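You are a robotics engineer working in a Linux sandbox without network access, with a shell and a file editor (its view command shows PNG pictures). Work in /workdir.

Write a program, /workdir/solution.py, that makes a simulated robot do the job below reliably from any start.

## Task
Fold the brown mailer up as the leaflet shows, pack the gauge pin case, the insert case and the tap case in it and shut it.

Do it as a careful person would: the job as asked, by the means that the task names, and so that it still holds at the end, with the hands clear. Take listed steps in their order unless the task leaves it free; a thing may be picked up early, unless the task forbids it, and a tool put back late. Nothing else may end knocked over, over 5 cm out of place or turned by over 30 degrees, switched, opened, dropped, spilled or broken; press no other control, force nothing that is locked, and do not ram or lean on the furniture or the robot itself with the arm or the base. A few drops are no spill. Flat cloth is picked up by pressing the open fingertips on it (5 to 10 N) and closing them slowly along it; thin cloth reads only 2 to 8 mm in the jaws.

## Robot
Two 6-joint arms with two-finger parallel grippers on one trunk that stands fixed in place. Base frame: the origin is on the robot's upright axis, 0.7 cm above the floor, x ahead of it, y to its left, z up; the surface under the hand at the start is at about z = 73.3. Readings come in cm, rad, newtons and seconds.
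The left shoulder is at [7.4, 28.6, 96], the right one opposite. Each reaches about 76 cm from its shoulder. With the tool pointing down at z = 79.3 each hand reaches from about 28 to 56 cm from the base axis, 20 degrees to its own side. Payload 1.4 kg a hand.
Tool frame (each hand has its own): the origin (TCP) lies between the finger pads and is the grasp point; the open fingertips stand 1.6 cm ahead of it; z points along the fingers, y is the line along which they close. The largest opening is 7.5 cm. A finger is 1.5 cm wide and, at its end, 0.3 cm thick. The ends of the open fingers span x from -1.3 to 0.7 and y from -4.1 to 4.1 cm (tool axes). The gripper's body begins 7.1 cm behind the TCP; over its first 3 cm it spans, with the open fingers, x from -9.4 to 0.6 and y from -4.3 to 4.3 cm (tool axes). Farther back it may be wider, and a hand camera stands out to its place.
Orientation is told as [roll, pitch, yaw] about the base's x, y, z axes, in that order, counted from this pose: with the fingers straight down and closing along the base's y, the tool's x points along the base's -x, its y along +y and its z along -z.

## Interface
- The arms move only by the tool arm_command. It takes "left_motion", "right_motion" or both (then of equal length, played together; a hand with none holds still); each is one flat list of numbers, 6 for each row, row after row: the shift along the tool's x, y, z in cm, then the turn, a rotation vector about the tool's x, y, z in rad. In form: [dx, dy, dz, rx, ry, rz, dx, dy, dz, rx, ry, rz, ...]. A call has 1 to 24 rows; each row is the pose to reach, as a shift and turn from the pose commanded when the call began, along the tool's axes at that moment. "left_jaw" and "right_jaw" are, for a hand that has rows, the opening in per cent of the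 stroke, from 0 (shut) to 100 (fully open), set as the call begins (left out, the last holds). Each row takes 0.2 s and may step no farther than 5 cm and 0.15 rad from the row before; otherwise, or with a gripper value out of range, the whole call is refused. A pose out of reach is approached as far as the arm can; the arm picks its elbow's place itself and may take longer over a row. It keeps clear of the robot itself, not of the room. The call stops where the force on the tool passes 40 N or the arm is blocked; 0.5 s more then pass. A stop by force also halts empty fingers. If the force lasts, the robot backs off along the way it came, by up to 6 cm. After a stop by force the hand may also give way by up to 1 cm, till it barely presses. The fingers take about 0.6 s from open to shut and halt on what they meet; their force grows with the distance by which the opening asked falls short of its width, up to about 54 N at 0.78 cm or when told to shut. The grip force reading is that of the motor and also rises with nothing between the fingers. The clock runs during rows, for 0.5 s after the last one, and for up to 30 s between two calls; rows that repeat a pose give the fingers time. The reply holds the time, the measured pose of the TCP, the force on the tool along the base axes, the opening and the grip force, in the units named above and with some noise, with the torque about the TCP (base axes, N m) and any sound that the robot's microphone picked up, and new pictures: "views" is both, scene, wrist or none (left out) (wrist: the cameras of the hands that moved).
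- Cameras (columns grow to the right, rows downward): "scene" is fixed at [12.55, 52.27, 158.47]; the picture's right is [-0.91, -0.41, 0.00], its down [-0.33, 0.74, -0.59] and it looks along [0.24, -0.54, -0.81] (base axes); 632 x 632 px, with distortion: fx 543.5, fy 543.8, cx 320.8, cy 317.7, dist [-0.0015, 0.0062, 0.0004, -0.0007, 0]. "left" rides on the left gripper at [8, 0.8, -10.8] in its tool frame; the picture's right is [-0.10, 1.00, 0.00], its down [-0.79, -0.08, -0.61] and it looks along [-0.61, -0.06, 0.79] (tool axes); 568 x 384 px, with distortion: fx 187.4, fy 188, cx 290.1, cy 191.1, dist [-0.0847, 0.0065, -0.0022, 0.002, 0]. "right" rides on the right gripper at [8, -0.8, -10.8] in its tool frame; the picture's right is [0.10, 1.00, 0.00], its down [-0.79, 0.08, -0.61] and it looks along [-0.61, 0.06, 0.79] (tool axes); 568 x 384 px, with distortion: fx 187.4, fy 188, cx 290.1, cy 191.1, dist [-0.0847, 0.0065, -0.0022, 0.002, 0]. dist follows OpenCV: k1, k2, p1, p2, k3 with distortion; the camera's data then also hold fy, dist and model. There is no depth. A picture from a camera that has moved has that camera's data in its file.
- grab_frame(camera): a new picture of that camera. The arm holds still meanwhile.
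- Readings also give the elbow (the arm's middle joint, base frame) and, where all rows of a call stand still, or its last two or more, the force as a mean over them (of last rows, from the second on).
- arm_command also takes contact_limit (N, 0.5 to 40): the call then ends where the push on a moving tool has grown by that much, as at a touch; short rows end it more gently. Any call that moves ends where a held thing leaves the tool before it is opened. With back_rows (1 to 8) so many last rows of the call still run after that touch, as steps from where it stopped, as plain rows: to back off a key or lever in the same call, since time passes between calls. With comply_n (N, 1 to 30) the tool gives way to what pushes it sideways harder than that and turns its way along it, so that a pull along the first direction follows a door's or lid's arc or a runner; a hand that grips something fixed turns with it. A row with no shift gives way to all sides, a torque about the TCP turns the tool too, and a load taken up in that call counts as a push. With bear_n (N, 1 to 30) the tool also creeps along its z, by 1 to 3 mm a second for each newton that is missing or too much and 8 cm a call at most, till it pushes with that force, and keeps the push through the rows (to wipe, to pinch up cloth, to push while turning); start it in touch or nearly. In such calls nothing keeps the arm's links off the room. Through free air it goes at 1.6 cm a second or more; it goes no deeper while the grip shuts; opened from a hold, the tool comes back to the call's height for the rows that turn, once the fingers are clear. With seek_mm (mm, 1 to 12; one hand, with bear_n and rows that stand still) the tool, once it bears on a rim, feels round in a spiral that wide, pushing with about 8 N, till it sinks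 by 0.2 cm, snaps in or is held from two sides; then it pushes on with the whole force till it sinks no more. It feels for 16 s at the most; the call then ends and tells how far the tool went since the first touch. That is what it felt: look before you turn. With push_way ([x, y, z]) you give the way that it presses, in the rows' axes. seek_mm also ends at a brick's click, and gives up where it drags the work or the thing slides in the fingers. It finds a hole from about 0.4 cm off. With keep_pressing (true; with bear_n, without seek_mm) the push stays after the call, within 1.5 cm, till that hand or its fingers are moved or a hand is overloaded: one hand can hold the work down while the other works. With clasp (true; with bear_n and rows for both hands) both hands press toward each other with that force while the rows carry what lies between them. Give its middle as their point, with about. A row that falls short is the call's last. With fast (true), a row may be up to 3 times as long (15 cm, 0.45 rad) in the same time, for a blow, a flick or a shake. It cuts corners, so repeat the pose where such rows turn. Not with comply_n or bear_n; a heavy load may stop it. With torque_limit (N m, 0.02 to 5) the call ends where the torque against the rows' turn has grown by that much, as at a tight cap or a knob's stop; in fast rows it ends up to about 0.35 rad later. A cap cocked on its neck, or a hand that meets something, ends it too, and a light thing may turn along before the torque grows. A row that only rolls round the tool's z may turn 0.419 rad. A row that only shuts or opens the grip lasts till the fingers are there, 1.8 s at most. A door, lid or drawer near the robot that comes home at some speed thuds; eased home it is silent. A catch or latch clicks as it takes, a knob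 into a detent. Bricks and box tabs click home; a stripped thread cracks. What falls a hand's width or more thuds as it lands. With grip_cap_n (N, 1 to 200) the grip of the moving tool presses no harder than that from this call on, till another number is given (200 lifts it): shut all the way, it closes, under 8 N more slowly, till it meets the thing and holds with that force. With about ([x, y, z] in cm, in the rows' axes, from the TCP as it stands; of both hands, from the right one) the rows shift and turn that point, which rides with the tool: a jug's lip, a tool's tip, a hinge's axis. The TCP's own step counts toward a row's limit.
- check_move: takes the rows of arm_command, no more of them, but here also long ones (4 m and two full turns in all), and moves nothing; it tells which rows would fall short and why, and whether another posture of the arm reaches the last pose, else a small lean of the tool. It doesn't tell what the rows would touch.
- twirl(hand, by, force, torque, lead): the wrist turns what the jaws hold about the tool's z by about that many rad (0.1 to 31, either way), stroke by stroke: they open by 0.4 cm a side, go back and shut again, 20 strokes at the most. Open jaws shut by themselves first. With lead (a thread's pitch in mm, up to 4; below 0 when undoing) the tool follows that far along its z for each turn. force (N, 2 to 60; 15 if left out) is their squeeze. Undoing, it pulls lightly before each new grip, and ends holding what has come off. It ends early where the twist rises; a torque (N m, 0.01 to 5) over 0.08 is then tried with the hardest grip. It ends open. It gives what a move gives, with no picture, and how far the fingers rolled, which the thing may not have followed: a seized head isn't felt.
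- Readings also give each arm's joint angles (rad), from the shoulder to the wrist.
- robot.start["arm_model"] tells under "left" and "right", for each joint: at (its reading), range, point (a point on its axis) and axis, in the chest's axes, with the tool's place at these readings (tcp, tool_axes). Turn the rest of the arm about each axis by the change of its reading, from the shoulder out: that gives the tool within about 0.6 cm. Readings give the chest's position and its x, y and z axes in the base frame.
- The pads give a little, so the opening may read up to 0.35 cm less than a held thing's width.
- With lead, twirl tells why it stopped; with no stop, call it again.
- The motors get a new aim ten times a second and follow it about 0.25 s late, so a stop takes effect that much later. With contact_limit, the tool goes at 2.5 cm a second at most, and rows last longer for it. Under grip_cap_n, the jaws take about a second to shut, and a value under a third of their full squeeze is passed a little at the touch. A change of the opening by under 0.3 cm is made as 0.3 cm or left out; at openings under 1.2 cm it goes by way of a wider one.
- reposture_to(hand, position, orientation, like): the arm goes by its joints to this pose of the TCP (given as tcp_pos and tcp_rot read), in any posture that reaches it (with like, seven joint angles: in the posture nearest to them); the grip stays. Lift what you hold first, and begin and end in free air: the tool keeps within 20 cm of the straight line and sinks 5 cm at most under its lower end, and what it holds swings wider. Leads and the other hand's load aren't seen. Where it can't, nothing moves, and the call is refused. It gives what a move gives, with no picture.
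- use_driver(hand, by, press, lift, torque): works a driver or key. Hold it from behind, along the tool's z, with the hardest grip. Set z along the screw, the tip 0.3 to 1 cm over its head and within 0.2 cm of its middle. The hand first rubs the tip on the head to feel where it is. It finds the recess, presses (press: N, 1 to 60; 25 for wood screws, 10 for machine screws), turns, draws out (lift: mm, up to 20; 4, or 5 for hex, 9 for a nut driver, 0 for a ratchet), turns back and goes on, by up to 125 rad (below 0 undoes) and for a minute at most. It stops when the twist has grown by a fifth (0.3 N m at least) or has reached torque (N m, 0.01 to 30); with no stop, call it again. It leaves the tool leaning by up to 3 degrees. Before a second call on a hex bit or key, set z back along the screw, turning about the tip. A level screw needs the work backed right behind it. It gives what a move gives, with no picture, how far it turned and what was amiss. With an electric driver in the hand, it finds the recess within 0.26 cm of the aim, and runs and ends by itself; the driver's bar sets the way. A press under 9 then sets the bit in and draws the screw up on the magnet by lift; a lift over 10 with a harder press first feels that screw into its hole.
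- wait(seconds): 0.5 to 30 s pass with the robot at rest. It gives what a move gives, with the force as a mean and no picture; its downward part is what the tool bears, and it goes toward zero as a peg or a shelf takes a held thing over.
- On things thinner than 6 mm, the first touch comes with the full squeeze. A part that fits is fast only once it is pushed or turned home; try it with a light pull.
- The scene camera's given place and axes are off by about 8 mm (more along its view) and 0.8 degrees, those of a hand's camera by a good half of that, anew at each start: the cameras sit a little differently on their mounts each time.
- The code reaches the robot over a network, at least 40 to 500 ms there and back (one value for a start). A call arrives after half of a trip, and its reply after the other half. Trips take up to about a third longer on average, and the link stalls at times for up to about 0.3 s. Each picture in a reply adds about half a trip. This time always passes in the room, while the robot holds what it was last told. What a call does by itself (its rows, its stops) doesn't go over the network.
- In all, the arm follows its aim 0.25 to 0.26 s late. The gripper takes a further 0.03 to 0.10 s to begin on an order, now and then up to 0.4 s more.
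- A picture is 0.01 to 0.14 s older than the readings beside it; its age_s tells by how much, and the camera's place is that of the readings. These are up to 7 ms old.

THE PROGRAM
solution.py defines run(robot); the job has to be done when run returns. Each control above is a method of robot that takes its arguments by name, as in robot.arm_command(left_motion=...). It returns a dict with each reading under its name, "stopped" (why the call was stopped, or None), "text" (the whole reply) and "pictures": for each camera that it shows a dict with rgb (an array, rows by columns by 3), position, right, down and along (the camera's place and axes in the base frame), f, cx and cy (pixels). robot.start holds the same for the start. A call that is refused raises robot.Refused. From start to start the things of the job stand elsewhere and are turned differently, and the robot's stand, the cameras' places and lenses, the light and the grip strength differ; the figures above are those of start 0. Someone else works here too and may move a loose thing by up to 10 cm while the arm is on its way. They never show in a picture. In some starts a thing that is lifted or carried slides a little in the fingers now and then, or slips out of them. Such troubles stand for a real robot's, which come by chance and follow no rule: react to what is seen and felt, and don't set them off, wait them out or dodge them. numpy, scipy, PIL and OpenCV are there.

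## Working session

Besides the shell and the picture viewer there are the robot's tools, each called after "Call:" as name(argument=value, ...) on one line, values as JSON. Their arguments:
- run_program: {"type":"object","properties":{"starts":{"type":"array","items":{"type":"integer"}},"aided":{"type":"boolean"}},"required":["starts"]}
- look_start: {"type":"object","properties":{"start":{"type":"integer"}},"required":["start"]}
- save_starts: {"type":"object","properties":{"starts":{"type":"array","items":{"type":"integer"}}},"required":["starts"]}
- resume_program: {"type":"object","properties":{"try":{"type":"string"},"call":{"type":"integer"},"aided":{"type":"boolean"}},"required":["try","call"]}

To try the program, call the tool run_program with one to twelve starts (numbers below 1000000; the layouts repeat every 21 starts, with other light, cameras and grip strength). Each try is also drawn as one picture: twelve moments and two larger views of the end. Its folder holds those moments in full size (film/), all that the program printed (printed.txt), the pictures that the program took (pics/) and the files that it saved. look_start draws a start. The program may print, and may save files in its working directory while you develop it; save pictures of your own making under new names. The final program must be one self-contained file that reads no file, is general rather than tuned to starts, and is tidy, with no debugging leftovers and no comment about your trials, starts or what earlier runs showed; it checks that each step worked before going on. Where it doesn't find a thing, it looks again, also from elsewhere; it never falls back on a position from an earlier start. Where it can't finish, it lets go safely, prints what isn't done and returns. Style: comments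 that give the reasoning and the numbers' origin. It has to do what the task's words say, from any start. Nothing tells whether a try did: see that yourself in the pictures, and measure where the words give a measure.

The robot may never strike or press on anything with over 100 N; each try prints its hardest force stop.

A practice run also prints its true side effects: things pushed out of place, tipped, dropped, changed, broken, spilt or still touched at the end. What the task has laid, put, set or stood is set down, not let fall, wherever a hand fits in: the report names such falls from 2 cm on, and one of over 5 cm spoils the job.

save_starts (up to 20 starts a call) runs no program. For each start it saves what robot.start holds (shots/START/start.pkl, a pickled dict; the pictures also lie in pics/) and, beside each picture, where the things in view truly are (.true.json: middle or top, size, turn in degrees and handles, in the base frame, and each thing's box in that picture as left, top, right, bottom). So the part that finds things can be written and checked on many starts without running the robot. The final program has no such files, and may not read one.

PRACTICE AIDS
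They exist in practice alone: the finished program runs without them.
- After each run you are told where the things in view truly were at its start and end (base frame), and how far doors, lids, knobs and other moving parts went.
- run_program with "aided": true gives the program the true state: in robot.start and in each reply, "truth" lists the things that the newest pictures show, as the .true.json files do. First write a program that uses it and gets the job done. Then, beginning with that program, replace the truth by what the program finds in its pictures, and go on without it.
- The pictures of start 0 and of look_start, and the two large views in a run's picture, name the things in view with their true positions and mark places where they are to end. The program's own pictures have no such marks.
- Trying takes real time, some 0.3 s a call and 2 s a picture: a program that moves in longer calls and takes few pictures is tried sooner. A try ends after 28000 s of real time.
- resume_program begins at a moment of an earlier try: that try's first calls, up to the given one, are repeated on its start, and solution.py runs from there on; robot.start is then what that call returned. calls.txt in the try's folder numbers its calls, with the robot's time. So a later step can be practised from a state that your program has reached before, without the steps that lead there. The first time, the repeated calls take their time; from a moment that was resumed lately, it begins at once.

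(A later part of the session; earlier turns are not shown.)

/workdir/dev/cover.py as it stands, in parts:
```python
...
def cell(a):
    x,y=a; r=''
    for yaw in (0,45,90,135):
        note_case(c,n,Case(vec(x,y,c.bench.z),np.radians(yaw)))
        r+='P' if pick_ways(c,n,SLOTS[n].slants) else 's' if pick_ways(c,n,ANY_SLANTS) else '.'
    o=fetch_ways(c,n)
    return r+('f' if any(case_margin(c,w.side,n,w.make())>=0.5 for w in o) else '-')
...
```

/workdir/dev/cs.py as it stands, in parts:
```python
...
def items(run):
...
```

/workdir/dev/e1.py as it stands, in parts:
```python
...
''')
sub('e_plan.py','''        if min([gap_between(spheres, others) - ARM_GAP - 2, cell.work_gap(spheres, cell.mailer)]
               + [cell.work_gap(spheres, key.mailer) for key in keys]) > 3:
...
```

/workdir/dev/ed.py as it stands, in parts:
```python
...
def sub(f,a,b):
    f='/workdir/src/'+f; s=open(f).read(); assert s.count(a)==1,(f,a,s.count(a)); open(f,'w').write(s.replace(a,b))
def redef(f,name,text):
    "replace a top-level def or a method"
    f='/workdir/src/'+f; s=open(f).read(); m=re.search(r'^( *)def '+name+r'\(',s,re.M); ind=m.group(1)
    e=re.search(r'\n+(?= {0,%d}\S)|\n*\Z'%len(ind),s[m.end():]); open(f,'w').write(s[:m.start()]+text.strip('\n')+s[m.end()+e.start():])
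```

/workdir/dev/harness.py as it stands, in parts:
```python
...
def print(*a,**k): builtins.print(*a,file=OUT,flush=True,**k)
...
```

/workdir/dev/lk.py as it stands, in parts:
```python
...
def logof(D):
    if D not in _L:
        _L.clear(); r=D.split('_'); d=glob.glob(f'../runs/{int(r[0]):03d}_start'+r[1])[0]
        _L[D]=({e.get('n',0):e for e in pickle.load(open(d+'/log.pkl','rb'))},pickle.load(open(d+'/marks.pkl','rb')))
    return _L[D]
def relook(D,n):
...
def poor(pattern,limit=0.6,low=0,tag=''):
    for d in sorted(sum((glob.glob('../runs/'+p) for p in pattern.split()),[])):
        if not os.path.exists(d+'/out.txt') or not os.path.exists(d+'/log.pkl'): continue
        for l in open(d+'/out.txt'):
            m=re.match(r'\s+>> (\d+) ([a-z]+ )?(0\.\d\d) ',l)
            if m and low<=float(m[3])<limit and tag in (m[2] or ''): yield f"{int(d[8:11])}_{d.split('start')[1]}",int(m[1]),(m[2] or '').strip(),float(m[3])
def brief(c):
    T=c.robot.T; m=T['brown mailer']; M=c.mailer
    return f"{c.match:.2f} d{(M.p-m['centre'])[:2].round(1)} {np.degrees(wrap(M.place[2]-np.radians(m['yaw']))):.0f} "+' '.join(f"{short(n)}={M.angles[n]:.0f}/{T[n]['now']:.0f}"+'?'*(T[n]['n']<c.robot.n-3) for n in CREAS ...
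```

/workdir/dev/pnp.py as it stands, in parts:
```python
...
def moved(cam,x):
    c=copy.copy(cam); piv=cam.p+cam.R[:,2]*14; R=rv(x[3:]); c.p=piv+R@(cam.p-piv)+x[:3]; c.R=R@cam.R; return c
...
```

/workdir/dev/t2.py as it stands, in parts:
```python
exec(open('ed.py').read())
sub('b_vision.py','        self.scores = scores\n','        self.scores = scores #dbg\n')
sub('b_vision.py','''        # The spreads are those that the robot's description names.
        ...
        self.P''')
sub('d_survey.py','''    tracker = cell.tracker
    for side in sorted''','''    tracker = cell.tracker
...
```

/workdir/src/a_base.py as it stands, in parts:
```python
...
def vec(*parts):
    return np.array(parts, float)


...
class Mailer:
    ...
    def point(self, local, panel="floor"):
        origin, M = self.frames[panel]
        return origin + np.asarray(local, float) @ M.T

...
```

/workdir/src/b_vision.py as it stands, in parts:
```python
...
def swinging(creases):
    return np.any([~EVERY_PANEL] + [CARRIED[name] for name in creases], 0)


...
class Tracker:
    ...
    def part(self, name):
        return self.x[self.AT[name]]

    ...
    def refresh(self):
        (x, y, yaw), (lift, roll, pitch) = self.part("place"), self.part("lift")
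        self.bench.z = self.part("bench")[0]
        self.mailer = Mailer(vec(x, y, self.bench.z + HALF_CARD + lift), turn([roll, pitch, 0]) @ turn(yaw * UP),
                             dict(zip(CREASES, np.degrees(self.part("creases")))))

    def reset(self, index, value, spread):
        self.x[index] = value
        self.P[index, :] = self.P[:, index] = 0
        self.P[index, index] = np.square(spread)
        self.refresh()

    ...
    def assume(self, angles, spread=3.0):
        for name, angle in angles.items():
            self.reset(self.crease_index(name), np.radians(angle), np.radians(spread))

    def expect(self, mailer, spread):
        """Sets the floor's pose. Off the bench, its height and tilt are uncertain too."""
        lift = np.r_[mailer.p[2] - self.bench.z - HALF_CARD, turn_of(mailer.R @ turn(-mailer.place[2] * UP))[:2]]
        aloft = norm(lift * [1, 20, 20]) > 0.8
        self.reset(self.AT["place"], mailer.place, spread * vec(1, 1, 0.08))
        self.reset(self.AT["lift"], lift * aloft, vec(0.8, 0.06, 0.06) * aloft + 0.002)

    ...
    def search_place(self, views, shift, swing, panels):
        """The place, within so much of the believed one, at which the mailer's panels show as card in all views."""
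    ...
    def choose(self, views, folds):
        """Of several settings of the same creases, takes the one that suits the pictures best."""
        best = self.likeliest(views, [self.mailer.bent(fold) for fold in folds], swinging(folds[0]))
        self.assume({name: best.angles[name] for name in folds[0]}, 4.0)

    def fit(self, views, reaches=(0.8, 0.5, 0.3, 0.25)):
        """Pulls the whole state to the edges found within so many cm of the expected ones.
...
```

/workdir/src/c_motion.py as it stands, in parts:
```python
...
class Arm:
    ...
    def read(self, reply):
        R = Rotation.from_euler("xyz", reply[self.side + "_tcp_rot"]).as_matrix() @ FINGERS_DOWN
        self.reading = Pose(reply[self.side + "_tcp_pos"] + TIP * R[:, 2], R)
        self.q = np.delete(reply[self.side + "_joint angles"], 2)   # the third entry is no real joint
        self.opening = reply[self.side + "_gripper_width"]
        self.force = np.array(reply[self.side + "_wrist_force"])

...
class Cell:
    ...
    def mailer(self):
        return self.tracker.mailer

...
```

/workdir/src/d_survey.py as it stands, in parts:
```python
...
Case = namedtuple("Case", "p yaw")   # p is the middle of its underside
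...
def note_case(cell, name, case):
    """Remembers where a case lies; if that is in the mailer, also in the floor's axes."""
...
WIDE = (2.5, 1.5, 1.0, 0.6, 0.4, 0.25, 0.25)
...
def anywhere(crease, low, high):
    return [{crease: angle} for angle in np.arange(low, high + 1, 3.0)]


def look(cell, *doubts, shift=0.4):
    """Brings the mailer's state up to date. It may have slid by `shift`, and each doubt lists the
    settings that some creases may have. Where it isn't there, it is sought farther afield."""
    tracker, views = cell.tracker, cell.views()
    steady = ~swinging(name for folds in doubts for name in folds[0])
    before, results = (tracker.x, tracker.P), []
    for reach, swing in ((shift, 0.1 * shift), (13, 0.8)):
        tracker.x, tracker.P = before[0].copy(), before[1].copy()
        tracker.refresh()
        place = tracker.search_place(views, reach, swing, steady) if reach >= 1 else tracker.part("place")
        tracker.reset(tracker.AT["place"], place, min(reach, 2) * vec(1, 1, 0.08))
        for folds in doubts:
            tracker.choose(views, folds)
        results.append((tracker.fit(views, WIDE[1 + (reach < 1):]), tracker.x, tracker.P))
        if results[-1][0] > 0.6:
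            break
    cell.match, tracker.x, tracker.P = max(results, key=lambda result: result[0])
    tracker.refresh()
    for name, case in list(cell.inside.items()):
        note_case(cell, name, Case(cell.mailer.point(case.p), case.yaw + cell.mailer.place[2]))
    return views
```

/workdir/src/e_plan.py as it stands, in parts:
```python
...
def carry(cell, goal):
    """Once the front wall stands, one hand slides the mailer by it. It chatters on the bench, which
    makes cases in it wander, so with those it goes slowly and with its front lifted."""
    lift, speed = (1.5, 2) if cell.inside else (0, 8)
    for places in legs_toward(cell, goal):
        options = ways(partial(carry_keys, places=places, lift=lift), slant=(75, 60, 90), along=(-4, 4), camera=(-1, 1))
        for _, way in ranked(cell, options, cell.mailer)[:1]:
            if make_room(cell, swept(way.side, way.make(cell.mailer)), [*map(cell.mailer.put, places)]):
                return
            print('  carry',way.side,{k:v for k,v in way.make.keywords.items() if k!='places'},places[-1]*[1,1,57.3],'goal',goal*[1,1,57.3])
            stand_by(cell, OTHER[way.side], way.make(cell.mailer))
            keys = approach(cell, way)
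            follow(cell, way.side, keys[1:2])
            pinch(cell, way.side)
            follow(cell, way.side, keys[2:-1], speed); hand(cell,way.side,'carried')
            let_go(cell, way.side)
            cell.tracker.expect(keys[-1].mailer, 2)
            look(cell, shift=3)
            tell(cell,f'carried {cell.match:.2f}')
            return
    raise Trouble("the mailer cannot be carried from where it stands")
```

View /workdir/tmp/a.png

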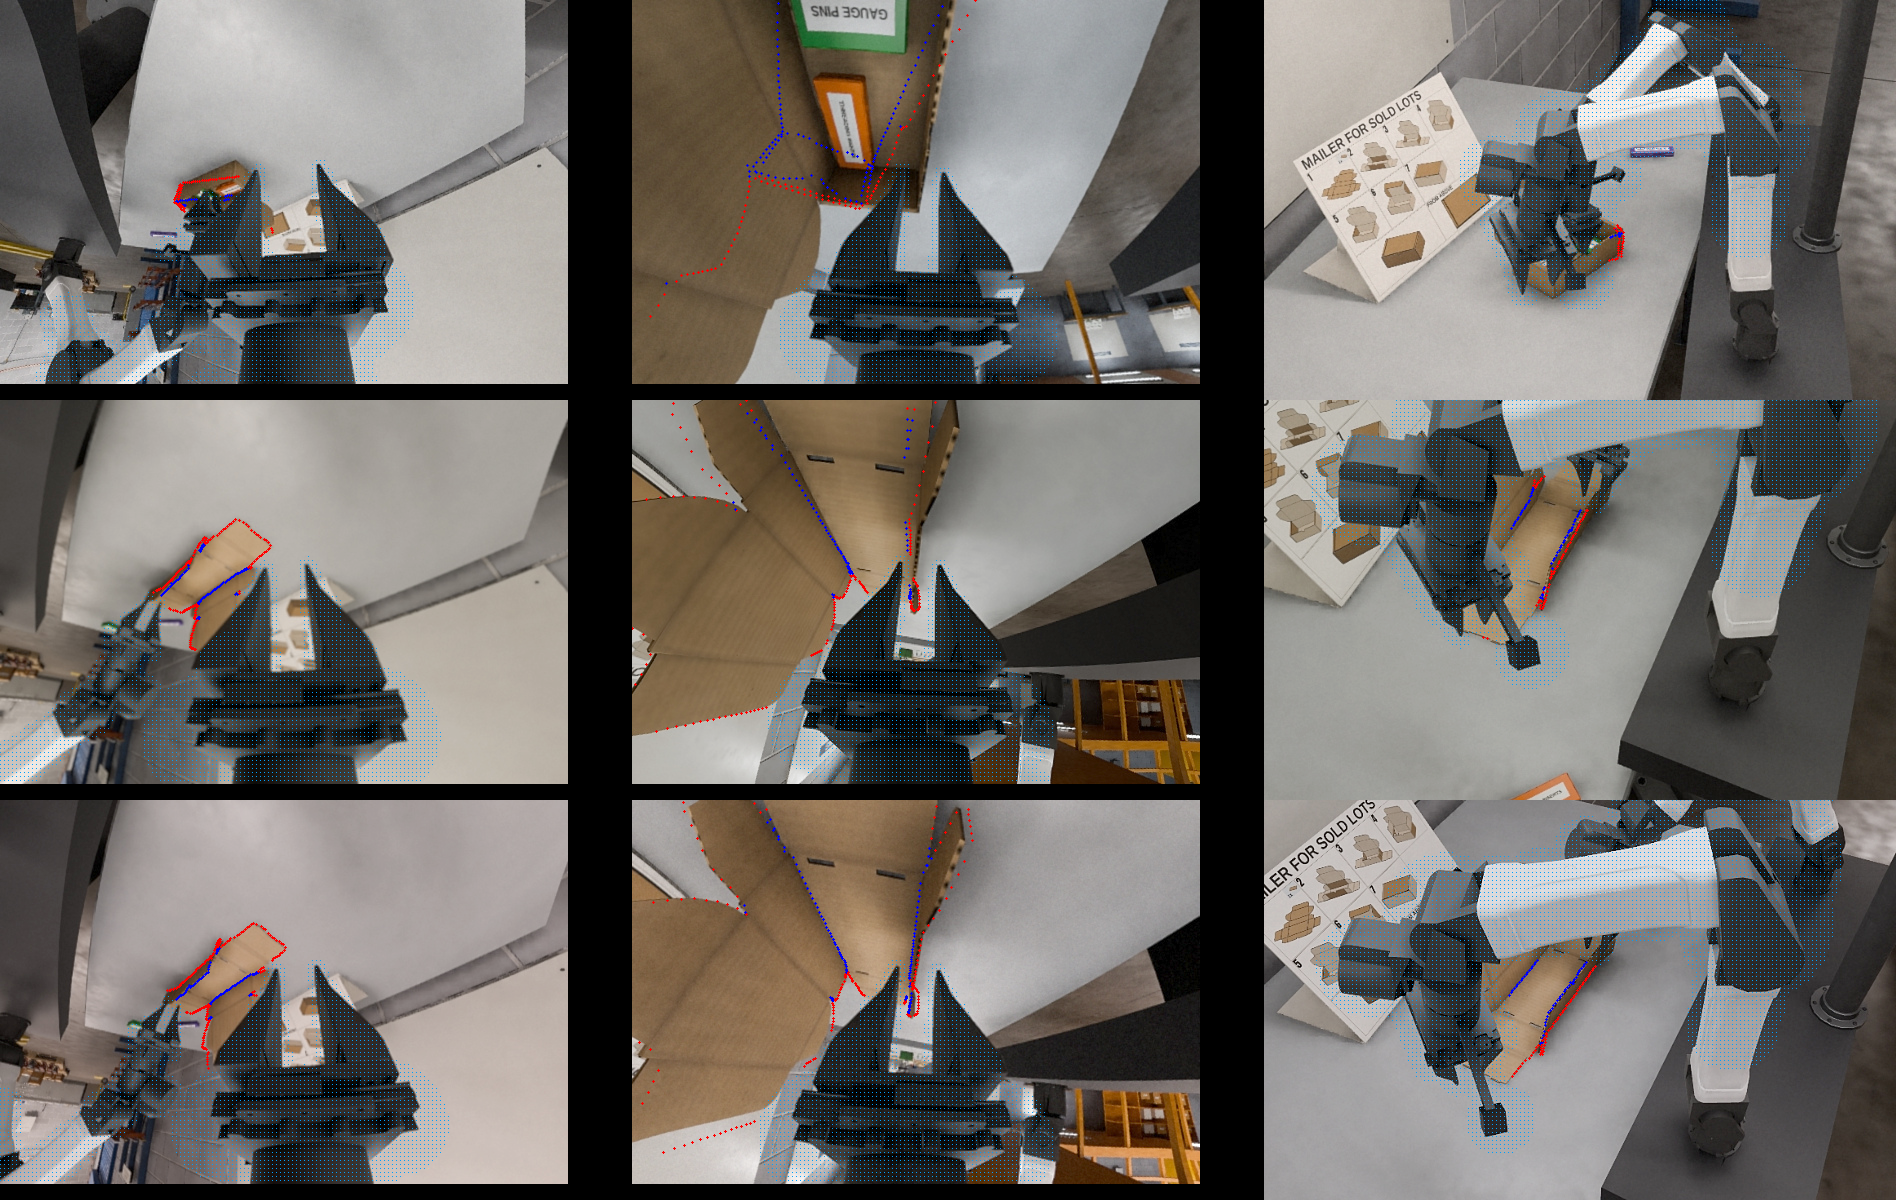

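```bash
cd /workdir/dev; cat > /tmp/e.py <<'E'
exec(open('ed.py').read())
sub('b_vision.py','''    def expect(self, mailer, spread):''','''    def loosen(self, spread):
        """Allows for every crease having given by so many degrees."""
        self.P[self.AT["creases"], self.AT["creases"]] += np.radians(spread) ** 2

    def expect(self, mailer, spread):''')
redef('d_survey.py','look','''def look(cell, *doubts, shift=0.4):
    """Brings the mailer's state up to date. It may have slid by `shift`, and each doubt lists the settings
    that some creases may have. Where that doesn't fit, its other creases may have given, or it was moved."""
    tracker, views = cell.tracker, cell.views()
    steady = ~swinging(name for folds in doubts for name in folds[0])
    before, results = (tracker.x, tracker.P), []
    for reach, swing, give in ((shift, 0.1 * shift, 0), (0.9, 0, 5), (3, 0.3, 5), (13, 0.8, 5)):
        tracker.x, tracker.P = before[0].copy(), before[1].copy()
        tracker.refresh()
        tracker.loosen(give)
        place = tracker.search_place(views, reach, swing, steady) if reach >= 1 else tracker.part("place")
        tracker.reset(tracker.AT["place"], place, min(reach, 2) * vec(1, 1, 0.08))
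        for folds in doubts:
            tracker.choose(views, folds)
        results.append((tracker.fit(views, WIDE[1 + (reach < 0.5):]), tracker.x, tracker.P))
        if results[-1][0] > 0.6:
            break
    cell.tries = [round(float(r[0]), 2) for r in results] #dbg
    cell.match, tracker.x, tracker.P = max(results, key=lambda result: result[0])
    tracker.refresh()
    for name, case in list(cell.inside.items()):
        note_case(cell, name, Case(cell.mailer.point(case.p), case.yaw + cell.mailer.place[2]))
    return views
''')
E
cat ed.py; python3 /tmp/e.py; tail -28 ../src/d_survey.py | head -5
cat > lk3.py <<'E'
exec(open('lk.py').read())
for i,(D,n,tag,m) in enumerate(poor('06[3-8]_* 070_*',1,0,'carried')):
    if int(D.split('_')[1])%2!=int(sys.argv[1]): continue
    c=relook(D,n); lock=c.mailer.angles['left outer wall']>80
    if not lock: c.tracker.loosen(4)
    look(c,shift=0.9); print(D,n,'L' if lock else 'u',m,c.tries,brief(c),flush=True)
E
time (python3 lk3.py 0 > ../tmp/lk0.txt 2>&1 & python3 lk3.py 1 > ../tmp/lk1.txt 2>&1; wait); cat ../tmp/lk0.txt ../tmp/lk1.txt | wc -l;  cat ../tmp/lk0.txt ../tmp/lk1.txt | sed -E 's/ [LR]BE=-1[0-9]\/-2[0-9]\?//' | cut -c1-110
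```

```text
import re
def sub(f,a,b):
    f='/workdir/src/'+f; s=open(f).read(); assert s.count(a)==1,(f,a,s.count(a)); open(f,'w').write(s.replace(a,b))
def redef(f,name,text):
    "replace a top-level def or a method"
    f='/workdir/src/'+f; s=open(f).read(); m=re.search(r'^( *)def '+name+r'\(',s,re.M); ind=m.group(1)
    e=re.search(r'\n+(?= {0,%d}\S)|\n*\Z'%len(ind),s[m.end():]); open(f,'w').write(s[:m.start()]+text.strip('\n')+s[m.end()+e.start():])

def anywhere(crease, low, high):
    return [{crease: angle} for angle in np.arange(low, high + 1, 3.0)]


289
63_106 202 u 0.78 [0.92] 0.92 d[-0.1  0.2] 1 RBE=-14/0?
63_106 575 L 0.85 [0.85] 0.85 d[-0.   0.2] 0 
63_106 628 L 0.81 [0.81] 0.81 d[-0.   0.4] 0 
63_106 690 L 0.86 [0.85] 0.85 d[-0.   0.4] 0 
63_106 761 L 0.85 [0.85] 0.85 d[0.1 0.2] 0 
63_106 856 L 0.89 [0.89] 0.89 d[0.2 0.2] 1 RLW=107/92?
63_112 128 u 0.93 [0.93] 0.93 d[-0.3 -0.5] -2 
63_112 199 u 0.77 [0.88] 0.88 d[-0.6 -0.9] -1 
63_112 278 u 0.67 [0.94] 0.94 d[-0.7 -0.8] -1 
63_112 609 L 0.86 [0.86] 0.86 d[-0.7 -0.8] -1 
63_112 669 L 0.79 [0.79] 0.79 d[-0.7 -0.8] -1 
63_112 734 L 0.77 [0.77] 0.77 d[-0.7 -0.6] -1 
63_112 778 L 0.82 [0.8] 0.80 d[-0.7 -0.7] -1 LLW=111/94
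63_112 896 L 0.82 [0.83] 0.83 d[-0.7 -0.8] -2 
63_114 179 u 0.88 [0.95] 0.95 d[0.8 0.9] 1 
64_114 181 u 0.87 [0.93] 0.93 d[0.7 0.8] 1 
64_114 543 L 0.86 [0.83] 0.83 d[0.7 0.9] 1 
64_114 603 L 0.74 [0.74] 0.74 d[0.7 1.1] 1 
64_114 663 L 0.82 [0.83] 0.83 d[0.6 1. ] 1 
64_114 709 L 0.77 [0.77] 0.77 d[0.5 0.8] 1 
64_114 752 L 0.71 [0.72] 0.72 d[0.4 1. ] 1 RLW=108/92
64_116 92 u 0.89 [0.89] 0.89 d[-0.3  0.1] -0 
64_116 197 u 0.74 [0.91] 0.91 d[-0.3  0. ] -0 
64_116 260 u 0.64 [0.91] 0.91 d[-0.3  0. ] -0 
64_116 356 u 0.68 [0.94] 0.94 d[-0.3  0. ] 0 
64_116 597 L 0.87 [0.86] 0.86 d[-0.3 -0.1] 0 
64_116 663 L 0.85 [0.85] 0.85 d[-0.3 -0.1] 0 
64_116 724 L 0.89 [0.89] 0.89 d[-0.3 -0. ] -0 
64_116 770 L 0.84 [0.83] 0.83 d[-0.3 -0.2] -0 
64_116 811 L 0.77 [0.82] 0.82 d[-0.3 -0.1] -1 
64_116 873 L 0.82 [0.82] 0.82 d[-0.3 -0.1] 0 
64_118 127 u 0.94 [0.95] 0.95 d[-0.6 -0.6] -1 
64_118 200 u 0.87 [0.91] 0.91 d[-0.6 -0.8] -2 
64_118 335 u 0.74 [0.94] 0.94 d[-0.7 -0.9] -2 
64_118 589 L 0.89 [0.89] 0.89 d[-0.6 -0.9] -2 
64_118 647 L 0.8 [0.8] 0.80 d[-0.6 -1. ] -2 
64_118 708 L 0.75 [0.74] 0.74 d[-0.3 -0.4] -2 
64_118 751 L 0.85 [0.86] 0.86 d[-0.7 -0.7] -2 
64_118 798 L 0.85 [0.85] 0.85 d[-0.4 -0.8] -1 
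64_120 130 u 0.97 [0.96] 0.96 d[-1.4  0.9] 2 
64_120 251 u 0.62 [0.92] 0.92 d[-1.4  1.1] 1 
64_120 401 u 0.86 [0.92] 0.92 d[-1.2  1. ] 1 
64_120 634 L 0.9 [0.9] 0.90 d[-1.1  1.1] 1 
64_120 692 L 0.76 [0.76] 0.76 d[-1.2  1. ] 2 
64_120 756 L 0.89 [0.89] 0.89 d[-1.3  1. ] 2 
64_120 801 L 0.89 [0.89] 0.89 d[-0.9  0.8] 2 
65_122 136 u 0.86 [0.85] 0.85 d[ 1.  -0.8] -1 
65_122 225 u 0.54 [0.87] 0.87 d[ 0.5 -1.2] -2 
65_122 284 u 0.83 [0.86] 0.86 d[ 0.7 -1. ] -2 
65_122 387 u 0.87 [0.87] 0.87 d[ 0.4 -1. ] -1 
65_122 614 L 0.88 [0.88] 0.88 d[ 0.3 -1. ] -2 
65_122 667 L 0.73 [0.72] 0.72 d[ 0.3 -1. ] -2 
65_122 728 L 0.83 [0.82] 0.82 d[ 0.4 -0.5] -2 
65_122 773 L 0.83 [0.83] 0.83 d[-0.  -0.9] -2 
65_124 137 u 0.91 [0.89] 0.89 d[-0.3  0.4] 0 
65_124 215 u 0.53 [0.71] 0.71 d[-0.4  0.2] 1 LID=6/-1
65_124 273 u 0.51 [0.92] 0.92 d[-0.3  0.2] 1 
65_124 597 L 0.88 [0.87] 0.87 d[-0.1  0.2] 0 
65_124 660 L 0.74 [0.74] 0.74 d[-0.2  0.3] 0 
65_124 719 L 0.88 [0.88] 0.88 d[-0.2  0.3] 0 
65_124 762 L 0.77 [0.76] 0.76 d[-0.1  0.1] -0 
65_124 847 L 0.82 [0.8] 0.80 d[-0.1  0.3] 0 
65_126 116 u 0.94 [0.94] 0.94 d[-1.3 -1. ] -1 
65_126 186 u 0.34 [0.92] 0.92 d[-1.2 -1. ] -1
65_126 582 L 0.92 [0.92] 0.92 d[-1.1 -0.9] -1 
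65_126 638 L 0.88 [0.88] 0.88 d[-0.9 -0.7] -1 
65_126 725 L 0.86 [0.86] 0.86 d[-0.9 -0.7] -1 
65_126 768 L 0.85 [0.84] 0.84 d[-0.8 -0.9] -1 
65_128 108 u 0.86 [0.87] 0.87 d[0.  0.5] 2 
65_128 195 u 0.8 [0.94] 0.94 d[0.  0.4] 1
65_128 554 L 0.86 [0.86] 0.86 d[-0.1  0.6] 1 
65_128 611 L 0.83 [0.82] 0.82 d[-0.1  0.6] 1 
65_128 686 L 0.84 [0.84] 0.84 d[-0.1  0.6] 1 
65_128 737 L 0.84 [0.84] 0.84 d[0.1 0.4] 1 
65_128 783 L 0.87 [0.86] 0.86 d[-0.   0.5] 1 
66_124 142 u 0.92 [0.9] 0.90 d[-0.2  0.3] 0 
66_124 217 u 0.87 [0.92] 0.92 d[-0.3  0.2] 0 
66_124 292 u 0.4 [0.65] 0.65 d[-0.3  0. ] 1 
66_124 605 L 0.86 [0.86] 0.86 d[-0.   0.2] 1 
66_124 686 L 0.74 [0.74] 0.74 d[-0.1  0.2] -0 
66_124 749 L 0.87 [0.86] 0.86 d[-0.2  0.3] -0 
66_124 796 L 0.77 [0.77] 0.77 d[-0.1  0.1] 0 
66_124 839 L 0.67 [0.66] 0.66 d[-0.1  0.2] 1 
66_124 904 L 0.81 [0.81] 0.81 d[-0.1  0.3] 1 
66_124 933 L 0.83 [0.83] 0.83 d[-0.2  0.2] 1 
66_124 1008 L 0.76 [0.76] 0.76 d[-0.2  0.2] 0 
66_124 1036 L 0.85 [0.84] 0.84 d[-0.1  0.3] -1 
66_124 1112 L 0.77 [0.76] 0.76 d[-0.2  0.2] 1 
66_124 1142 L 0.78 [0.79] 0.79 d[-0.1  0.2] 1 
66_124 1209 L 0.79 [0.78] 0.78 d[-0.2  0.2] 0 
66_124 1240 L 0.83 [0.81] 0.81 d[-0.2  0.2] 0 
66_124 1314 L 0.77 [0.78] 0.78 d[-0.1  0.2] 0 
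66_130 141 u 0.93 [0.93] 0.93 d[0.2 1. ] 2 
66_130 233 u 0.85 [0.87] 0.87 d[0.4 1.3] 2 
66_130 583 L 0.88 [0.88] 0.88 d[0.4 1.4] 2 
66_130 644 L 0.8 [0.8] 0.80 d[0.4 1.4] 2 
66_130 716 L 0.85 [0.85] 0.85 d[0.3 1.1] 2 
66_130 756 L 0.84 [0.83] 0.83 d[0.3 1. ] 3 
66_130 840 L 0.84 [0.84] 0.84 d[0.2 1.2] 2 
67_124 136 u 0.91 [0.9] 0.90 d[-0.3  0.4] 1 
67_124 208 u 0.87 [0.91] 0.91 d[-0.4  0.1] 0 
67_124 264 u 0.53 [0.8] 0.80 d[-0.2  0.2] 1 
67_124 580 L 0.85 [0.84] 0.84 d[-0.2  0.2] 0 
67_124 682 L 0.78 [0.78] 0.78 d[-0.1  0.2] 0 
67_124 793 L 0.85 [0.85] 0.85 d[-0.1  0.3] -0 
67_124 839 L 0.81 [0.8] 0.80 d[-0.1  0. ] -0 
67_124 885 L 0.74 [0.73] 0.73 d[-0.2  0.2] 1 RLW=106/92
67_124 950 L 0.81 [0.81] 0.81 d[-0.2  0.2] 0 
67_130 137 u 0.91 [0.92] 0.92 d[0.2 1. ] 2 
67_130 226 u 0.71 [0.87] 0.87 d[0.3 1.4] 2 
67_130 599 L 0.86 [0.86] 0.86 d[0.4 1.5] 2 
67_130 696 L 0.57 [0.61] 0.61 d[0.4 1.4] 2 
67_130 824 L 0.63 [0.65] 0.65 d[0.2 1.3] 2 
67_130 865 L 0.82 [0.82] 0.82 d[0.3 1.1] 2 LLW=109/92
67_130 912 L 0.83 [0.83] 0.83 d[-0.1  1.3] 3 
67_130 1116 L 0.73 [0.73] 0.73 d[-0.4  1.4] 2 
67_130 1195 L 0.8 [0.79] 0.79 d[-0.6  1.4] 3 
67_130 1229 L 0.81 [0.81] 0.81 d[-0.6  1.3] 3 
67_132 142 u 0.95 [0.94] 0.94 d[0.1 0.2] -0 
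67_132 239 u 0.34 [0.83] 0.83 d[0.1 0.1] -1 
67_132 412 u 0.73 [0.91] 0.91 d[0.  0.1] 0 
67_132 710 L 0.85 [0.86] 0.86 d[0.1 0.1] -0 
67_132 820 L 0.73 [0.73] 0.73 d[0.  0.2] -0 
67_132 1014 L 0.81 [0.81] 0.81 d[0.1 0.1] -0 
67_132 1056 L 0.79 [0.79] 0.79 d[0.  0.1] -0 
67_132 1101 L 0.77 [0.77] 0.77 d[0.1 0.1] -0 
68_130 144 u 0.91 [0.92] 0.92 d[0.1 1. ] 2 
68_130 238 u 0.79 [0.89] 0.89 d[0.4 1.4] 3 
68_130 378 u 0.93 [0.93] 0.93 d[0.2 1.4] 2 
68_130 607 L 0.86 [0.86] 0.86 d[0.2 1.3] 2 
68_130 665 L 0.18 [0.53, 0.65] 0.65 d[0.  1.6] 2 FW=94/90 BW=86/90
68_130 758 L 0.68 [0.69] 0.69 d[0.3 1.4] 2 
68_130 803 L 0.85 [0.85] 0.85 d[0.3 1.1] 2 
68_130 884 L 0.83 [0.81] 0.81 d[0.1 1.4] 2 
68_134 138 u 0.93 [0.92] 0.92 d[-1.  -0.6] -1 
68_134 232 u 0.53 [0.73] 0.73 d[-1.1 -0.7] -1 
68_134 292 u 0.53 [0.92] 0.92 d[-1.1 -0.6] -1 
68_134 607 L 0.87 [0.86] 0.86 d[-1.2 -0.8] -1 
68_134 692 L 0.77 [0.76] 0.76 d[-1.4 -0.8] -1 
68_134 749 L 0.82 [0.82] 0.82 d[-1.  -0.6] -0 
68_134 794 L 0.85 [0.85] 0.85 d[-1.5 -0.9] -1 
63_105 118 u 0.89 [0.9] 0.90 d[-1.1 -1. ] -1 
63_105 192 u 0.67 [0.94] 0.94 d[-1.1 -1. ] -1 RBE=-19/-37?
63_105 551 L 0.89 [0.89] 0.89 d[-1. -1.] -1 
63_105 606 L 0.83 [0.82] 0.82 d[-0.9 -1.1] -1 
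63_105 668 L 0.82 [0.82] 0.82 d[-0.8 -0.7] -2 
63_105 714 L 0.88 [0.88] 0.88 d[-1.2 -0.8] -2 
63_107 131 u 0.93 [0.93] 0.93 d[-0.1  0.3] 1 
63_107 220 u 0.56 [0.91] 0.91 d[-0.   0.3] 1
63_107 666 L 0.82 [0.82] 0.82 d[-0.2  0.4] 1 
63_107 740 L 0.84 [0.85] 0.85 d[-0.1  0.4] 1 
63_107 802 L 0.86 [0.86] 0.86 d[-0.2  0.3] 0 
63_107 849 L 0.82 [0.82] 0.82 d[-0.1  0.1] 1 
63_107 894 L 0.85 [0.84] 0.84 d[-0.1  0.3] 1 
63_111 143 u 0.94 [0.94] 0.94 d[0.1 0.2] 0 
63_111 161 u 0.91 [0.93] 0.93 d[0.1 0.1] 0 
63_111 254 u 0.55 [0.85] 0.85 d[0.1 0.1] -0 
63_111 414 u 0.72 [0.93] 0.93 d[0.1 0.1] -0 
63_111 661 L 0.9 [0.89] 0.89 d[-0.   0.1] -1 
63_111 712 L 0.74 [0.72] 0.72 d[-0.  0.] 0 
63_111 788 L 0.83 [0.83] 0.83 d[0.1 0.3] -1 
63_111 831 L 0.81 [0.81] 0.81 d[-0.   0.1] -0 
63_111 925 L 0.88 [0.87] 0.87 d[0.  0.1] -0 
63_113 123 u 0.95 [0.93] 0.93 d[-1.1 -0.5] -1 
63_113 214 u 0.44 [0.91] 0.91 d[-1.2 -0.8] -0 
63_113 277 u 0.66 [0.92] 0.92 d[-1.2 -0.6] -1 
63_113 380 u 0.9 [0.93] 0.93 d[-1.4 -0.7] -1 RFE=81/95
63_115 149 u 0.94 [0.94] 0.94 d[-1.   0.3] 0 
63_115 240 u 0.61 [0.93] 0.93 d[-0.9  0.3] 1
63_115 577 L 0.89 [0.89] 0.89 d[-0.9  0.5] 1 
63_115 637 L 0.84 [0.84] 0.84 d[-0.9  0.4] 1 
63_115 699 L 0.85 [0.85] 0.85 d[-0.9  0.3] 1 
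63_115 740 L 0.82 [0.82] 0.82 d[-0.9  0.3] 1 
63_115 782 L 0.88 [0.88] 0.88 d[-0.9  0.3] 1 
64_113 126 u 0.9 [0.91] 0.91 d[-1.1 -0.7] -0 
64_113 203 u 0.48 [0.9] 0.90 d[-1.2 -0.7] -0 
64_113 291 u 0.89 [0.95] 0.95 d[-1.3 -0.6] -1 
64_113 616 L 0.88 [0.88] 0.88 d[-1.4 -0.9] -1 
64_113 677 L 0.85 [0.86] 0.86 d[-1.3 -0.9] -1 
64_113 736 L 0.84 [0.84] 0.84 d[-1.1 -0.7] -1 
64_113 783 L 0.82 [0.82] 0.82 d[-1.7 -0.9] -1 LLW=116/92
64_117 120 u 0.94 [0.92] 0.92 d[0.6 0.4] 0 
64_117 139 u 0.96 [0.95] 0.95 d[0.6 0.4] 1 
64_117 234 u 0.78 [0.91] 0.91 d[0.6 0.6] 1 
64_117 593 L 0.86 [0.85] 0.85 d[0.6 0.7] 1 
64_117 643 L 0.72 [0.74] 0.74 d[0.5 0.7] 1 
64_117 703 L 0.79 [0.78] 0.78 d[0.5 0.8] 1 
64_117 746 L 0.81 [0.8] 0.80 d[0.7 0.7] 0 LLW=106/90
64_117 792 L 0.81 [0.81] 0.81 d[0.7 0.7] 1 
64_119 205 u 0.7 [0.9] 0.90 d[0.3 0.3] 0 
64_119 570 L 0.9 [0.9] 0.90 d[0.2 0.3] -0 
64_119 626 L 0.79 [0.79] 0.79 d[0.2 0.3] 1 
64_119 703 L 0.84 [0.84] 0.84 d[0.1 0.3] 0 
64_119 753 L 0.87 [0.87] 0.87 d[0.3 0.2] 1 
64_121 147 u 0.88 [0.9] 0.90 d[0.2 1.1] 2 
64_121 225 u 0.34 [0.91] 0.91 d[0.3 1.2] 2
64_121 322 u 0.9 [0.92] 0.92 d[0.3 1.4] 2 
64_121 635 L 0.78 [0.77] 0.77 d[0.3 1.4] 3 
64_121 693 L 0.83 [0.83] 0.83 d[0.2 1.5] 3 
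64_121 755 L 0.84 [0.83] 0.83 d[-0.   1.3] 2 
64_121 801 L 0.82 [0.83] 0.83 d[0.3 1. ] 2 
64_121 887 L 0.87 [0.87] 0.87 d[0.3 1.3] 3 
65_123 149 u 0.93 [0.93] 0.93 d[ 0.1 -0.7] -1 
65_123 245 u 0.61 [0.9] 0.90 d[ 0.  -0.5] -1
65_123 602 L 0.87 [0.87] 0.87 d[-0.  -0.5] -2 
65_123 661 L 0.86 [0.86] 0.86 d[ 0.1 -0.5] -2 
65_123 715 L 0.86 [0.86] 0.86 d[ 0.2 -0.4] -2 
65_123 760 L 0.85 [0.84] 0.84 d[-0.3 -0.6] -2 
65_125 208 u 0.7 [0.91] 0.91 d[0.1 0.5] 1
65_125 566 L 0.84 [0.84] 0.84 d[0.1 0.5] 1 
65_125 629 L 0.75 [0.75] 0.75 d[0.2 0.6] 1 
65_125 693 L 0.78 [0.77] 0.77 d[0.  0.5] 0 
65_125 740 L 0.84 [0.85] 0.85 d[0.2 0.4] 1 
65_125 841 L 0.87 [0.87] 0.87 d[0.3 0.4] 1 
65_127 229 u 0.61 [0.93] 0.93 d[0.1 0.1] -0
65_127 566 L 0.82 [0.82] 0.82 d[0.  0.2] 0 
65_127 623 L 0.74 [0.74] 0.74 d[0.1 0.2] 0 
65_127 685 L 0.74 [0.74] 0.74 d[0.  0.2] 1 
65_127 729 L 0.84 [0.84] 0.84 d[0.1 0.1] 0 
65_129 208 u 0.84 [0.95] 0.95 d[-0.4  0.3] -0 
65_129 552 L 0.88 [0.88] 0.88 d[-0.4  0.2] 0 
65_129 617 L 0.74 [0.74] 0.74 d[-0.3  0. ] 0 
65_129 676 L 0.87 [0.86] 0.86 d[-0.3  0.3] 0 
65_129 719 L 0.8 [0.79] 0.79 d[-0.3  0.1] 0 
66_145 162 u 0.87 [0.87] 0.87 d[-0.2  0.4] 1 
66_145 231 u 0.77 [0.88] 0.88 d[-0.3  0.4] 0 
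66_145 382 u 0.56 [0.68] 0.68 d[-0.2  0.2] 0 
66_145 706 L 0.85 [0.85] 0.85 d[-0.1  0.3] 0 
66_145 759 L 0.85 [0.85] 0.85 d[-0.   0.3] 0 
66_145 815 L 0.86 [0.87] 0.87 d[-0.1  0.3] 1 
66_145 857 L 0.81 [0.81] 0.81 d[-0.1  0.2] 0 
66_145 942 L 0.72 [0.72] 0.72 d[-0.   0.3] 0 
66_145 972 L 0.78 [0.77] 0.77 d[-0.1  0.3] 0 
66_145 1031 L 0.7 [0.69] 0.69 d[0.  0.2] -0 
66_145 1060 L 0.77 [0.8] 0.80 d[0.  0.2] 1 
66_145 1122 L 0.75 [0.74] 0.74 d[-0.   0.3] 0 
66_145 1151 L 0.8 [0.8] 0.80 d[-0.1  0.3] 1 
66_145 1214 L 0.7 [0.75] 0.75 d[-0.   0.3] 1 
66_145 1242 L 0.77 [0.77] 0.77 d[-0.1  0.3] -0 
66_145 1316 L 0.54 [0.68] 0.68 d[-0.   0.2] 1 
66_145 1344 L 0.82 [0.83] 0.83 d[-0.   0.2] 1 
66_145 1412 L 0.66 [0.65] 0.65 d[-0.   0.1] 0 
66_145 1439 L 0.75 [0.76] 0.76 d[-0.   0.1] 0 
66_145 1499 L 0.67 [0.67] 0.67 d[0.  0.2] 0 
66_145 1524 L 0.81 [0.81] 0.81 d[-0.   0.2] 1 
66_145 1584 L 0.68 [0.68] 0.68 d[-0.   0.1] 0 
66_145 1610 L 0.82 [0.82] 0.82 d[-0.   0.1] 1 
66_145 1674 L 0.74 [0.75] 0.75 d[0.  0.2] -0 
66_145 1716 L 0.72 [0.72] 0.72 d[-0.   0.1] 1 
67_131 198 u 0.39 [0.9] 0.90 d[ 0.3 -0.7] -1 
67_131 548 L 0.87 [0.88] 0.88 d[ 0.3 -0.8] -1 
67_131 659 L 0.77 [0.77] 0.77 d[ 0.4 -0.8] -1 
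67_131 761 L 0.9 [0.9] 0.90 d[ 0.5 -0.7] -1 
67_131 807 L 0.84 [0.84] 0.84 d[ 0.2 -0.9] -1 
67_131 847 L 0.82 [0.82] 0.82 d[ 0.4 -0.8] -1 RLW=107/90?
67_131 913 L 0.78 [0.76] 0.76 d[ 0.2 -0.9] -0 
68_133 98 u 0.94 [0.94] 0.94 d[-0.3 -0.3] -1 
68_133 168 u 0.45 [0.9] 0.90 d[-0.5 -0.6] -1 
68_133 264 u 0.54 [0.95] 0.95 d[-0.7 -0.5] -1 
68_133 619 L 0.87 [0.87] 0.87 d[-0.7 -0.6] -1 
68_133 703 L 0.88 [0.88] 0.88 d[-0.7 -0.5] -1 
68_133 850 L 0.81 [0.81] 0.81 d[-0.8 -0.5] -1 LLW=115/92
68_145 166 u 0.87 [0.86] 0.86 d[-0.3  0.5] 1 
68_145 238 u 0.82 [0.88] 0.88 d[-0.3  0.3] 1 
68_145 298 u 0.57 [0.9] 0.90 d[-0.2  0.3] 0 
68_145 398 u 0.64 [0.88] 0.88 d[-0.1  0.2] 1 
68_145 632 L 0.83 [0.82] 0.82 d[-0.1  0.4] 1 
68_145 719 L 0.72 [0.72] 0.72 d[-0.1  0.3] 1 
68_145 807 L 0.86 [0.87] 0.87 d[-0.3  0.4] 0 
68_145 850 L 0.78 [0.78] 0.78 d[-0.1  0.3] -0 
68_145 892 L 0.83 [0.82] 0.82 d[-0.   0.4] -0 
68_145 951 L 0.61 [0.75] 0.75 d[-0.1  0.3] 1 
70_219 145 u 0.96 [0.96] 0.96 d[0.5 1.1] 2 
70_219 222 u 0.34 [0.94] 0.94 d[0.6 1.1] 1
70_219 420 u 0.88 [0.89] 0.89 d[0.5 1.1] 1 
70_219 655 L 0.87 [0.87] 0.87 d[0.5 1. ] 1 
70_219 711 L 0.61 [0.61] 0.61 d[0.6 1.1] 1 
70_219 776 L 0.8 [0.8] 0.80 d[0.5 1. ] 1 
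70_219 819 L 0.85 [0.85] 0.85 d[0.4 0.9] 1 
70_223 124 u 0.92 [0.92] 0.92 d[-0.6 -0.4] -2 
70_223 199 u 0.53 [0.9] 0.90 d[-0.7 -0.8] -2 
70_223 344 u 0.85 [0.85] 0.85 d[-0.7 -0.9] -2 
70_223 585 L 0.88 [0.88] 0.88 d[-0.8 -0.9] -2 
70_223 641 L 0.75 [0.75] 0.75 d[-0.5 -0.6] -2 
70_223 761 L 0.81 [0.82] 0.82 d[-0.8 -0.6] -1 LLW=106/92
70_223 805 L 0.81 [0.82] 0.82 d[-0.4 -0.8] -1 
70_227 130 u 0.86 [0.87] 0.87 d[ 0.9 -0.7] -1 
70_227 218 u 0.4 [0.75] 0.75 d[ 0.6 -0.9] -1 
70_227 275 u 0.32 [0.71] 0.71 d[ 0.5 -0.9] -1 
real	1m2.483s
user	1m58.453s
sys	0m1.346s
```

```bash
cd /workdir/dev; cat > /tmp/e.py <<'E'
exec(open('ed.py').read())
sub('e_plan.py','''            cell.tracker.expect(keys[-1].mailer, 2)
            look(cell, shift=3)
''','''            cell.tracker.expect(keys[-1].mailer, 2)
            if cell.mailer.angles["left outer wall"] < 80:   # the chatter lets walls sink back that nothing locks
                cell.tracker.loosen(4)
            look(cell, shift=0.9)
''')
E
python3 /tmp/e.py
cat > lk4.py <<'E'
exec(open('lk.py').read())
def pinch_looks(D):
    L,M=logof(D)
    for n in sorted(L):
        if 'x' in L[n] and 'scene' in L[n]['pictures'] and n-2 in L and 'x' in L[n-2] and n>60:
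            k=n+1
            while k in L and 'x' not in L[k]:
                a=L[k]['k']
                if a.get('grip_cap_n')==200 and 0 in (a.get('left_jaw'),a.get('right_jaw')) and k<n+8: yield n; break
                k+=1
for D in sys.argv[1:]:
    out=[]
    for n in list(pinch_looks(D)):
        c=relook(D,n); A=c.mailer.angles
        if A['front wall']<70 or A['right outer wall']>80: continue
        if D!='70_227' or n<290: c.tracker.assume({'front wall':A['front wall']+12},0.5)
        a=c.mailer.angles['front wall']; look(c,anywhere('front wall',a-27,a+18)); T=c.robot.T['front wall']
        out.append(f"{n}:{c.mailer.angles['front wall']:.0f}/{T['now']:.0f}{'?'*(T['n']<n-3)} {c.match:.2f}{'*'*(len(c.tries)-1)}")
    print(D,' | '.join(out),flush=True)
E
time (python3 lk4.py 70_227 70_219 68_133 68_145 67_132 > ../tmp/lk0.txt 2>&1 & python3 lk4.py 70_223 68_130 68_134 67_131 66_124 > ../tmp/lk1.txt 2>&1; wait); cat ../tmp/lk0.txt ../tmp/lk1.txt
```

```text
70_227 116:87/88 0.84 | 136:85/87 0.83 | 208:83/84 0.87 | 225:81/82 0.91* | 263:90/91 0.86 | 283:86/87 0.89* | 301:74/76 0.78* | 321:73/75 0.75* | 340:73/74 0.73* | 362:73/74 0.74* | 379:73/74 0.73* | 399:73/74 0.73* | 422:72/74 0.72*
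70_219 131:88/88 0.91 | 153:87/87 0.97 | 210:83/82 0.83 | 229:80/82 0.70* | 249:79/80 0.76* | 287:78/79 0.77* | 326:89/90 0.90 | 367:90/91 0.86 | 409:90/90 0.90 | 426:88/88 0.90 | 463:89/89 0.93 | 505:90/90 0.89 | 553:91/91 0.85
68_133 88:88/88 0.95 | 104:87/87 0.95 | 157:81/81 0.91 | 192:81/82 0.94* | 250:89/89 0.89 | 271:86/88 0.70 | 313:90/91 0.86 | 358:89/89 0.89 | 397:90/90 0.93 | 432:91/91 0.90 | 448:90/91 0.94 | 476:91/91 0.88 | 492:87/91 0.91
68_145 152:88/88 0.87 | 172:87/88 0.85 | 227:85/83 0.83 | 246:82/83 0.81 | 288:89/89 0.84 | 306:85/88 0.60 | 345:87/88 0.85 | 387:90/91 0.92 | 404:90/90 0.92* | 442:89/90 0.93 | 482:88/90 0.89 | 528:91/90 0.82 | 544:90/90 0.89
67_132 132:87/88 0.94 | 149:86/87 0.94 | 227:86/83 0.78 | 258:81/83 0.67 | 296:88/89 0.91 | 338:89/89 0.86 | 398:89/88 0.92 | 418:87/88 0.76 | 460:90/90 0.91 | 497:89/90 0.81 | 544:90/90 0.85
70_223 110:87/86 0.96 | 131:87/86 0.97 | 185:81/81 0.83 | 206:81/81 0.90* | 246:90/90 0.91 | 291:89/90 0.81 | 334:90/90 0.88 | 350:90/90 0.87 | 391:90/90 0.88 | 426:89/89 0.84 | 444:90/91 0.96 | 471:92/91 0.88
68_130 130:87/87 0.91 | 169:88/86 0.93 | 225:84/83 0.83 | 244:81/82 0.86 | 284:90/91 0.82 | 326:89/90 0.92 | 365:90/90 0.90 | 384:89/89 0.92 | 431:91/91 0.88 | 467:90/91 0.89 | 508:91/90 0.86
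68_134 124:87/87 0.88 | 144:87/87 0.90 | 218:80/81 0.84 | 240:78/80 0.63 | 280:90/90 0.86 | 299:89/89 0.91* | 340:91/91 0.88 | 381:88/88 0.91 | 426:91/90 0.91 | 464:91/91 0.84 | 479:90/91 0.87 | 508:90/91 0.86
67_131 124:86/86 0.94 | 184:83/83 0.80 | 205:82/83 0.91* | 246:88/91 0.79 | 281:90/90 0.86 | 326:89/90 0.90 | 365:91/91 0.94 | 402:89/91 0.88 | 449:91/91 0.89
66_124 128:88/87 0.94 | 148:85/86 0.88 | 203:82/82 0.89 | 225:81/82 0.85 | 278:90/90 0.64 | 299:86/88 0.63 | 337:89/90 0.88 | 378:89/90 0.89 | 420:89/90 0.94 | 457:89/91 0.87 | 502:91/91 0.85
real	0m43.091s
user	1m19.503s
sys	0m0.522s
```

```bash
cd /workdir; cat runs/069_start223/printed.txt; ls runs/069_start223; sed -n 30,130p runs/069_start223/calls.txt | cut -c1-150 | grep -v grab_frame | head -70; ls runs/069_start223/pics | wc -l
```

```text
pry the front wall up: the right hand was stopped
fold the front wall: the right hand has missed the card
fold the front wall: the right hand has missed the card
fold the front wall: the right hand has missed the card
The mailer is packed and shut.
calls.txt
film
film.png
pics
printed.txt
solution.py
30 56.2 s arm_command
31 59.5 s arm_command
32 61.1 s arm_command
33 65.2 s arm_command
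34 66.4 s arm_command
35 67.2 s arm_command
36 69.1 s arm_command
37 70.7 s arm_command
38 73.1 s arm_command
40 79.1 s arm_command
41 80.3 s arm_command
42 85.1 s arm_command
43 86.3 s arm_command
47 92.5 s arm_command
48 96.5 s arm_command
52 98.5 s arm_command
53 103.8 s arm_command
54 105.1 s arm_command
55 108.5 s arm_command
56 109.9 s arm_command
60 111.4 s arm_command
61 112.5 s arm_command
62 113.5 s arm_command
63 115.9 s arm_command
64 122.2 s arm_command
65 123.2 s arm_command
66 124.1 s arm_command
67 125.6 s arm_command
68 127.2 s arm_command
69 128.4 s arm_command
70 129.3 s arm_command
71 130.7 s arm_command
72 132.1 s arm_command
73 136.1 s arm_command
77 141.7 s arm_command
78 143.0 s arm_command
82 144.4 s arm_command
83 145.4 s arm_command
84 146.5 s arm_command
85 147.5 s arm_command
86 148.6 s arm_command
87 151.0 s arm_command
88 157.2 s arm_command
89 158.3 s arm_command
90 159.3 s arm_command
91 160.8 s arm_command
92 161.8 s arm_command
93 163.4 s arm_command
94 164.4 s arm_command
95 165.4 s arm_command
96 166.4 s arm_command
97 182.0 s wait
98 183.9 s arm_command
99 185.1 s arm_command
103 187.8 s arm_command
104 189.3 s arm_command
105 194.9 s arm_command
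106 200.3 s arm_command
107 202.2 s arm_command
108 203.4 s arm_command
112 204.9 s arm_command
113 205.9 s arm_command
114 206.9 s arm_command
115 208.0 s arm_command
116 209.0 s arm_command
117 210.8 s arm_command
118 212.5 s arm_command
119 213.3 s arm_command
120 215.4 s arm_command
121 216.9 s arm_command
550
```

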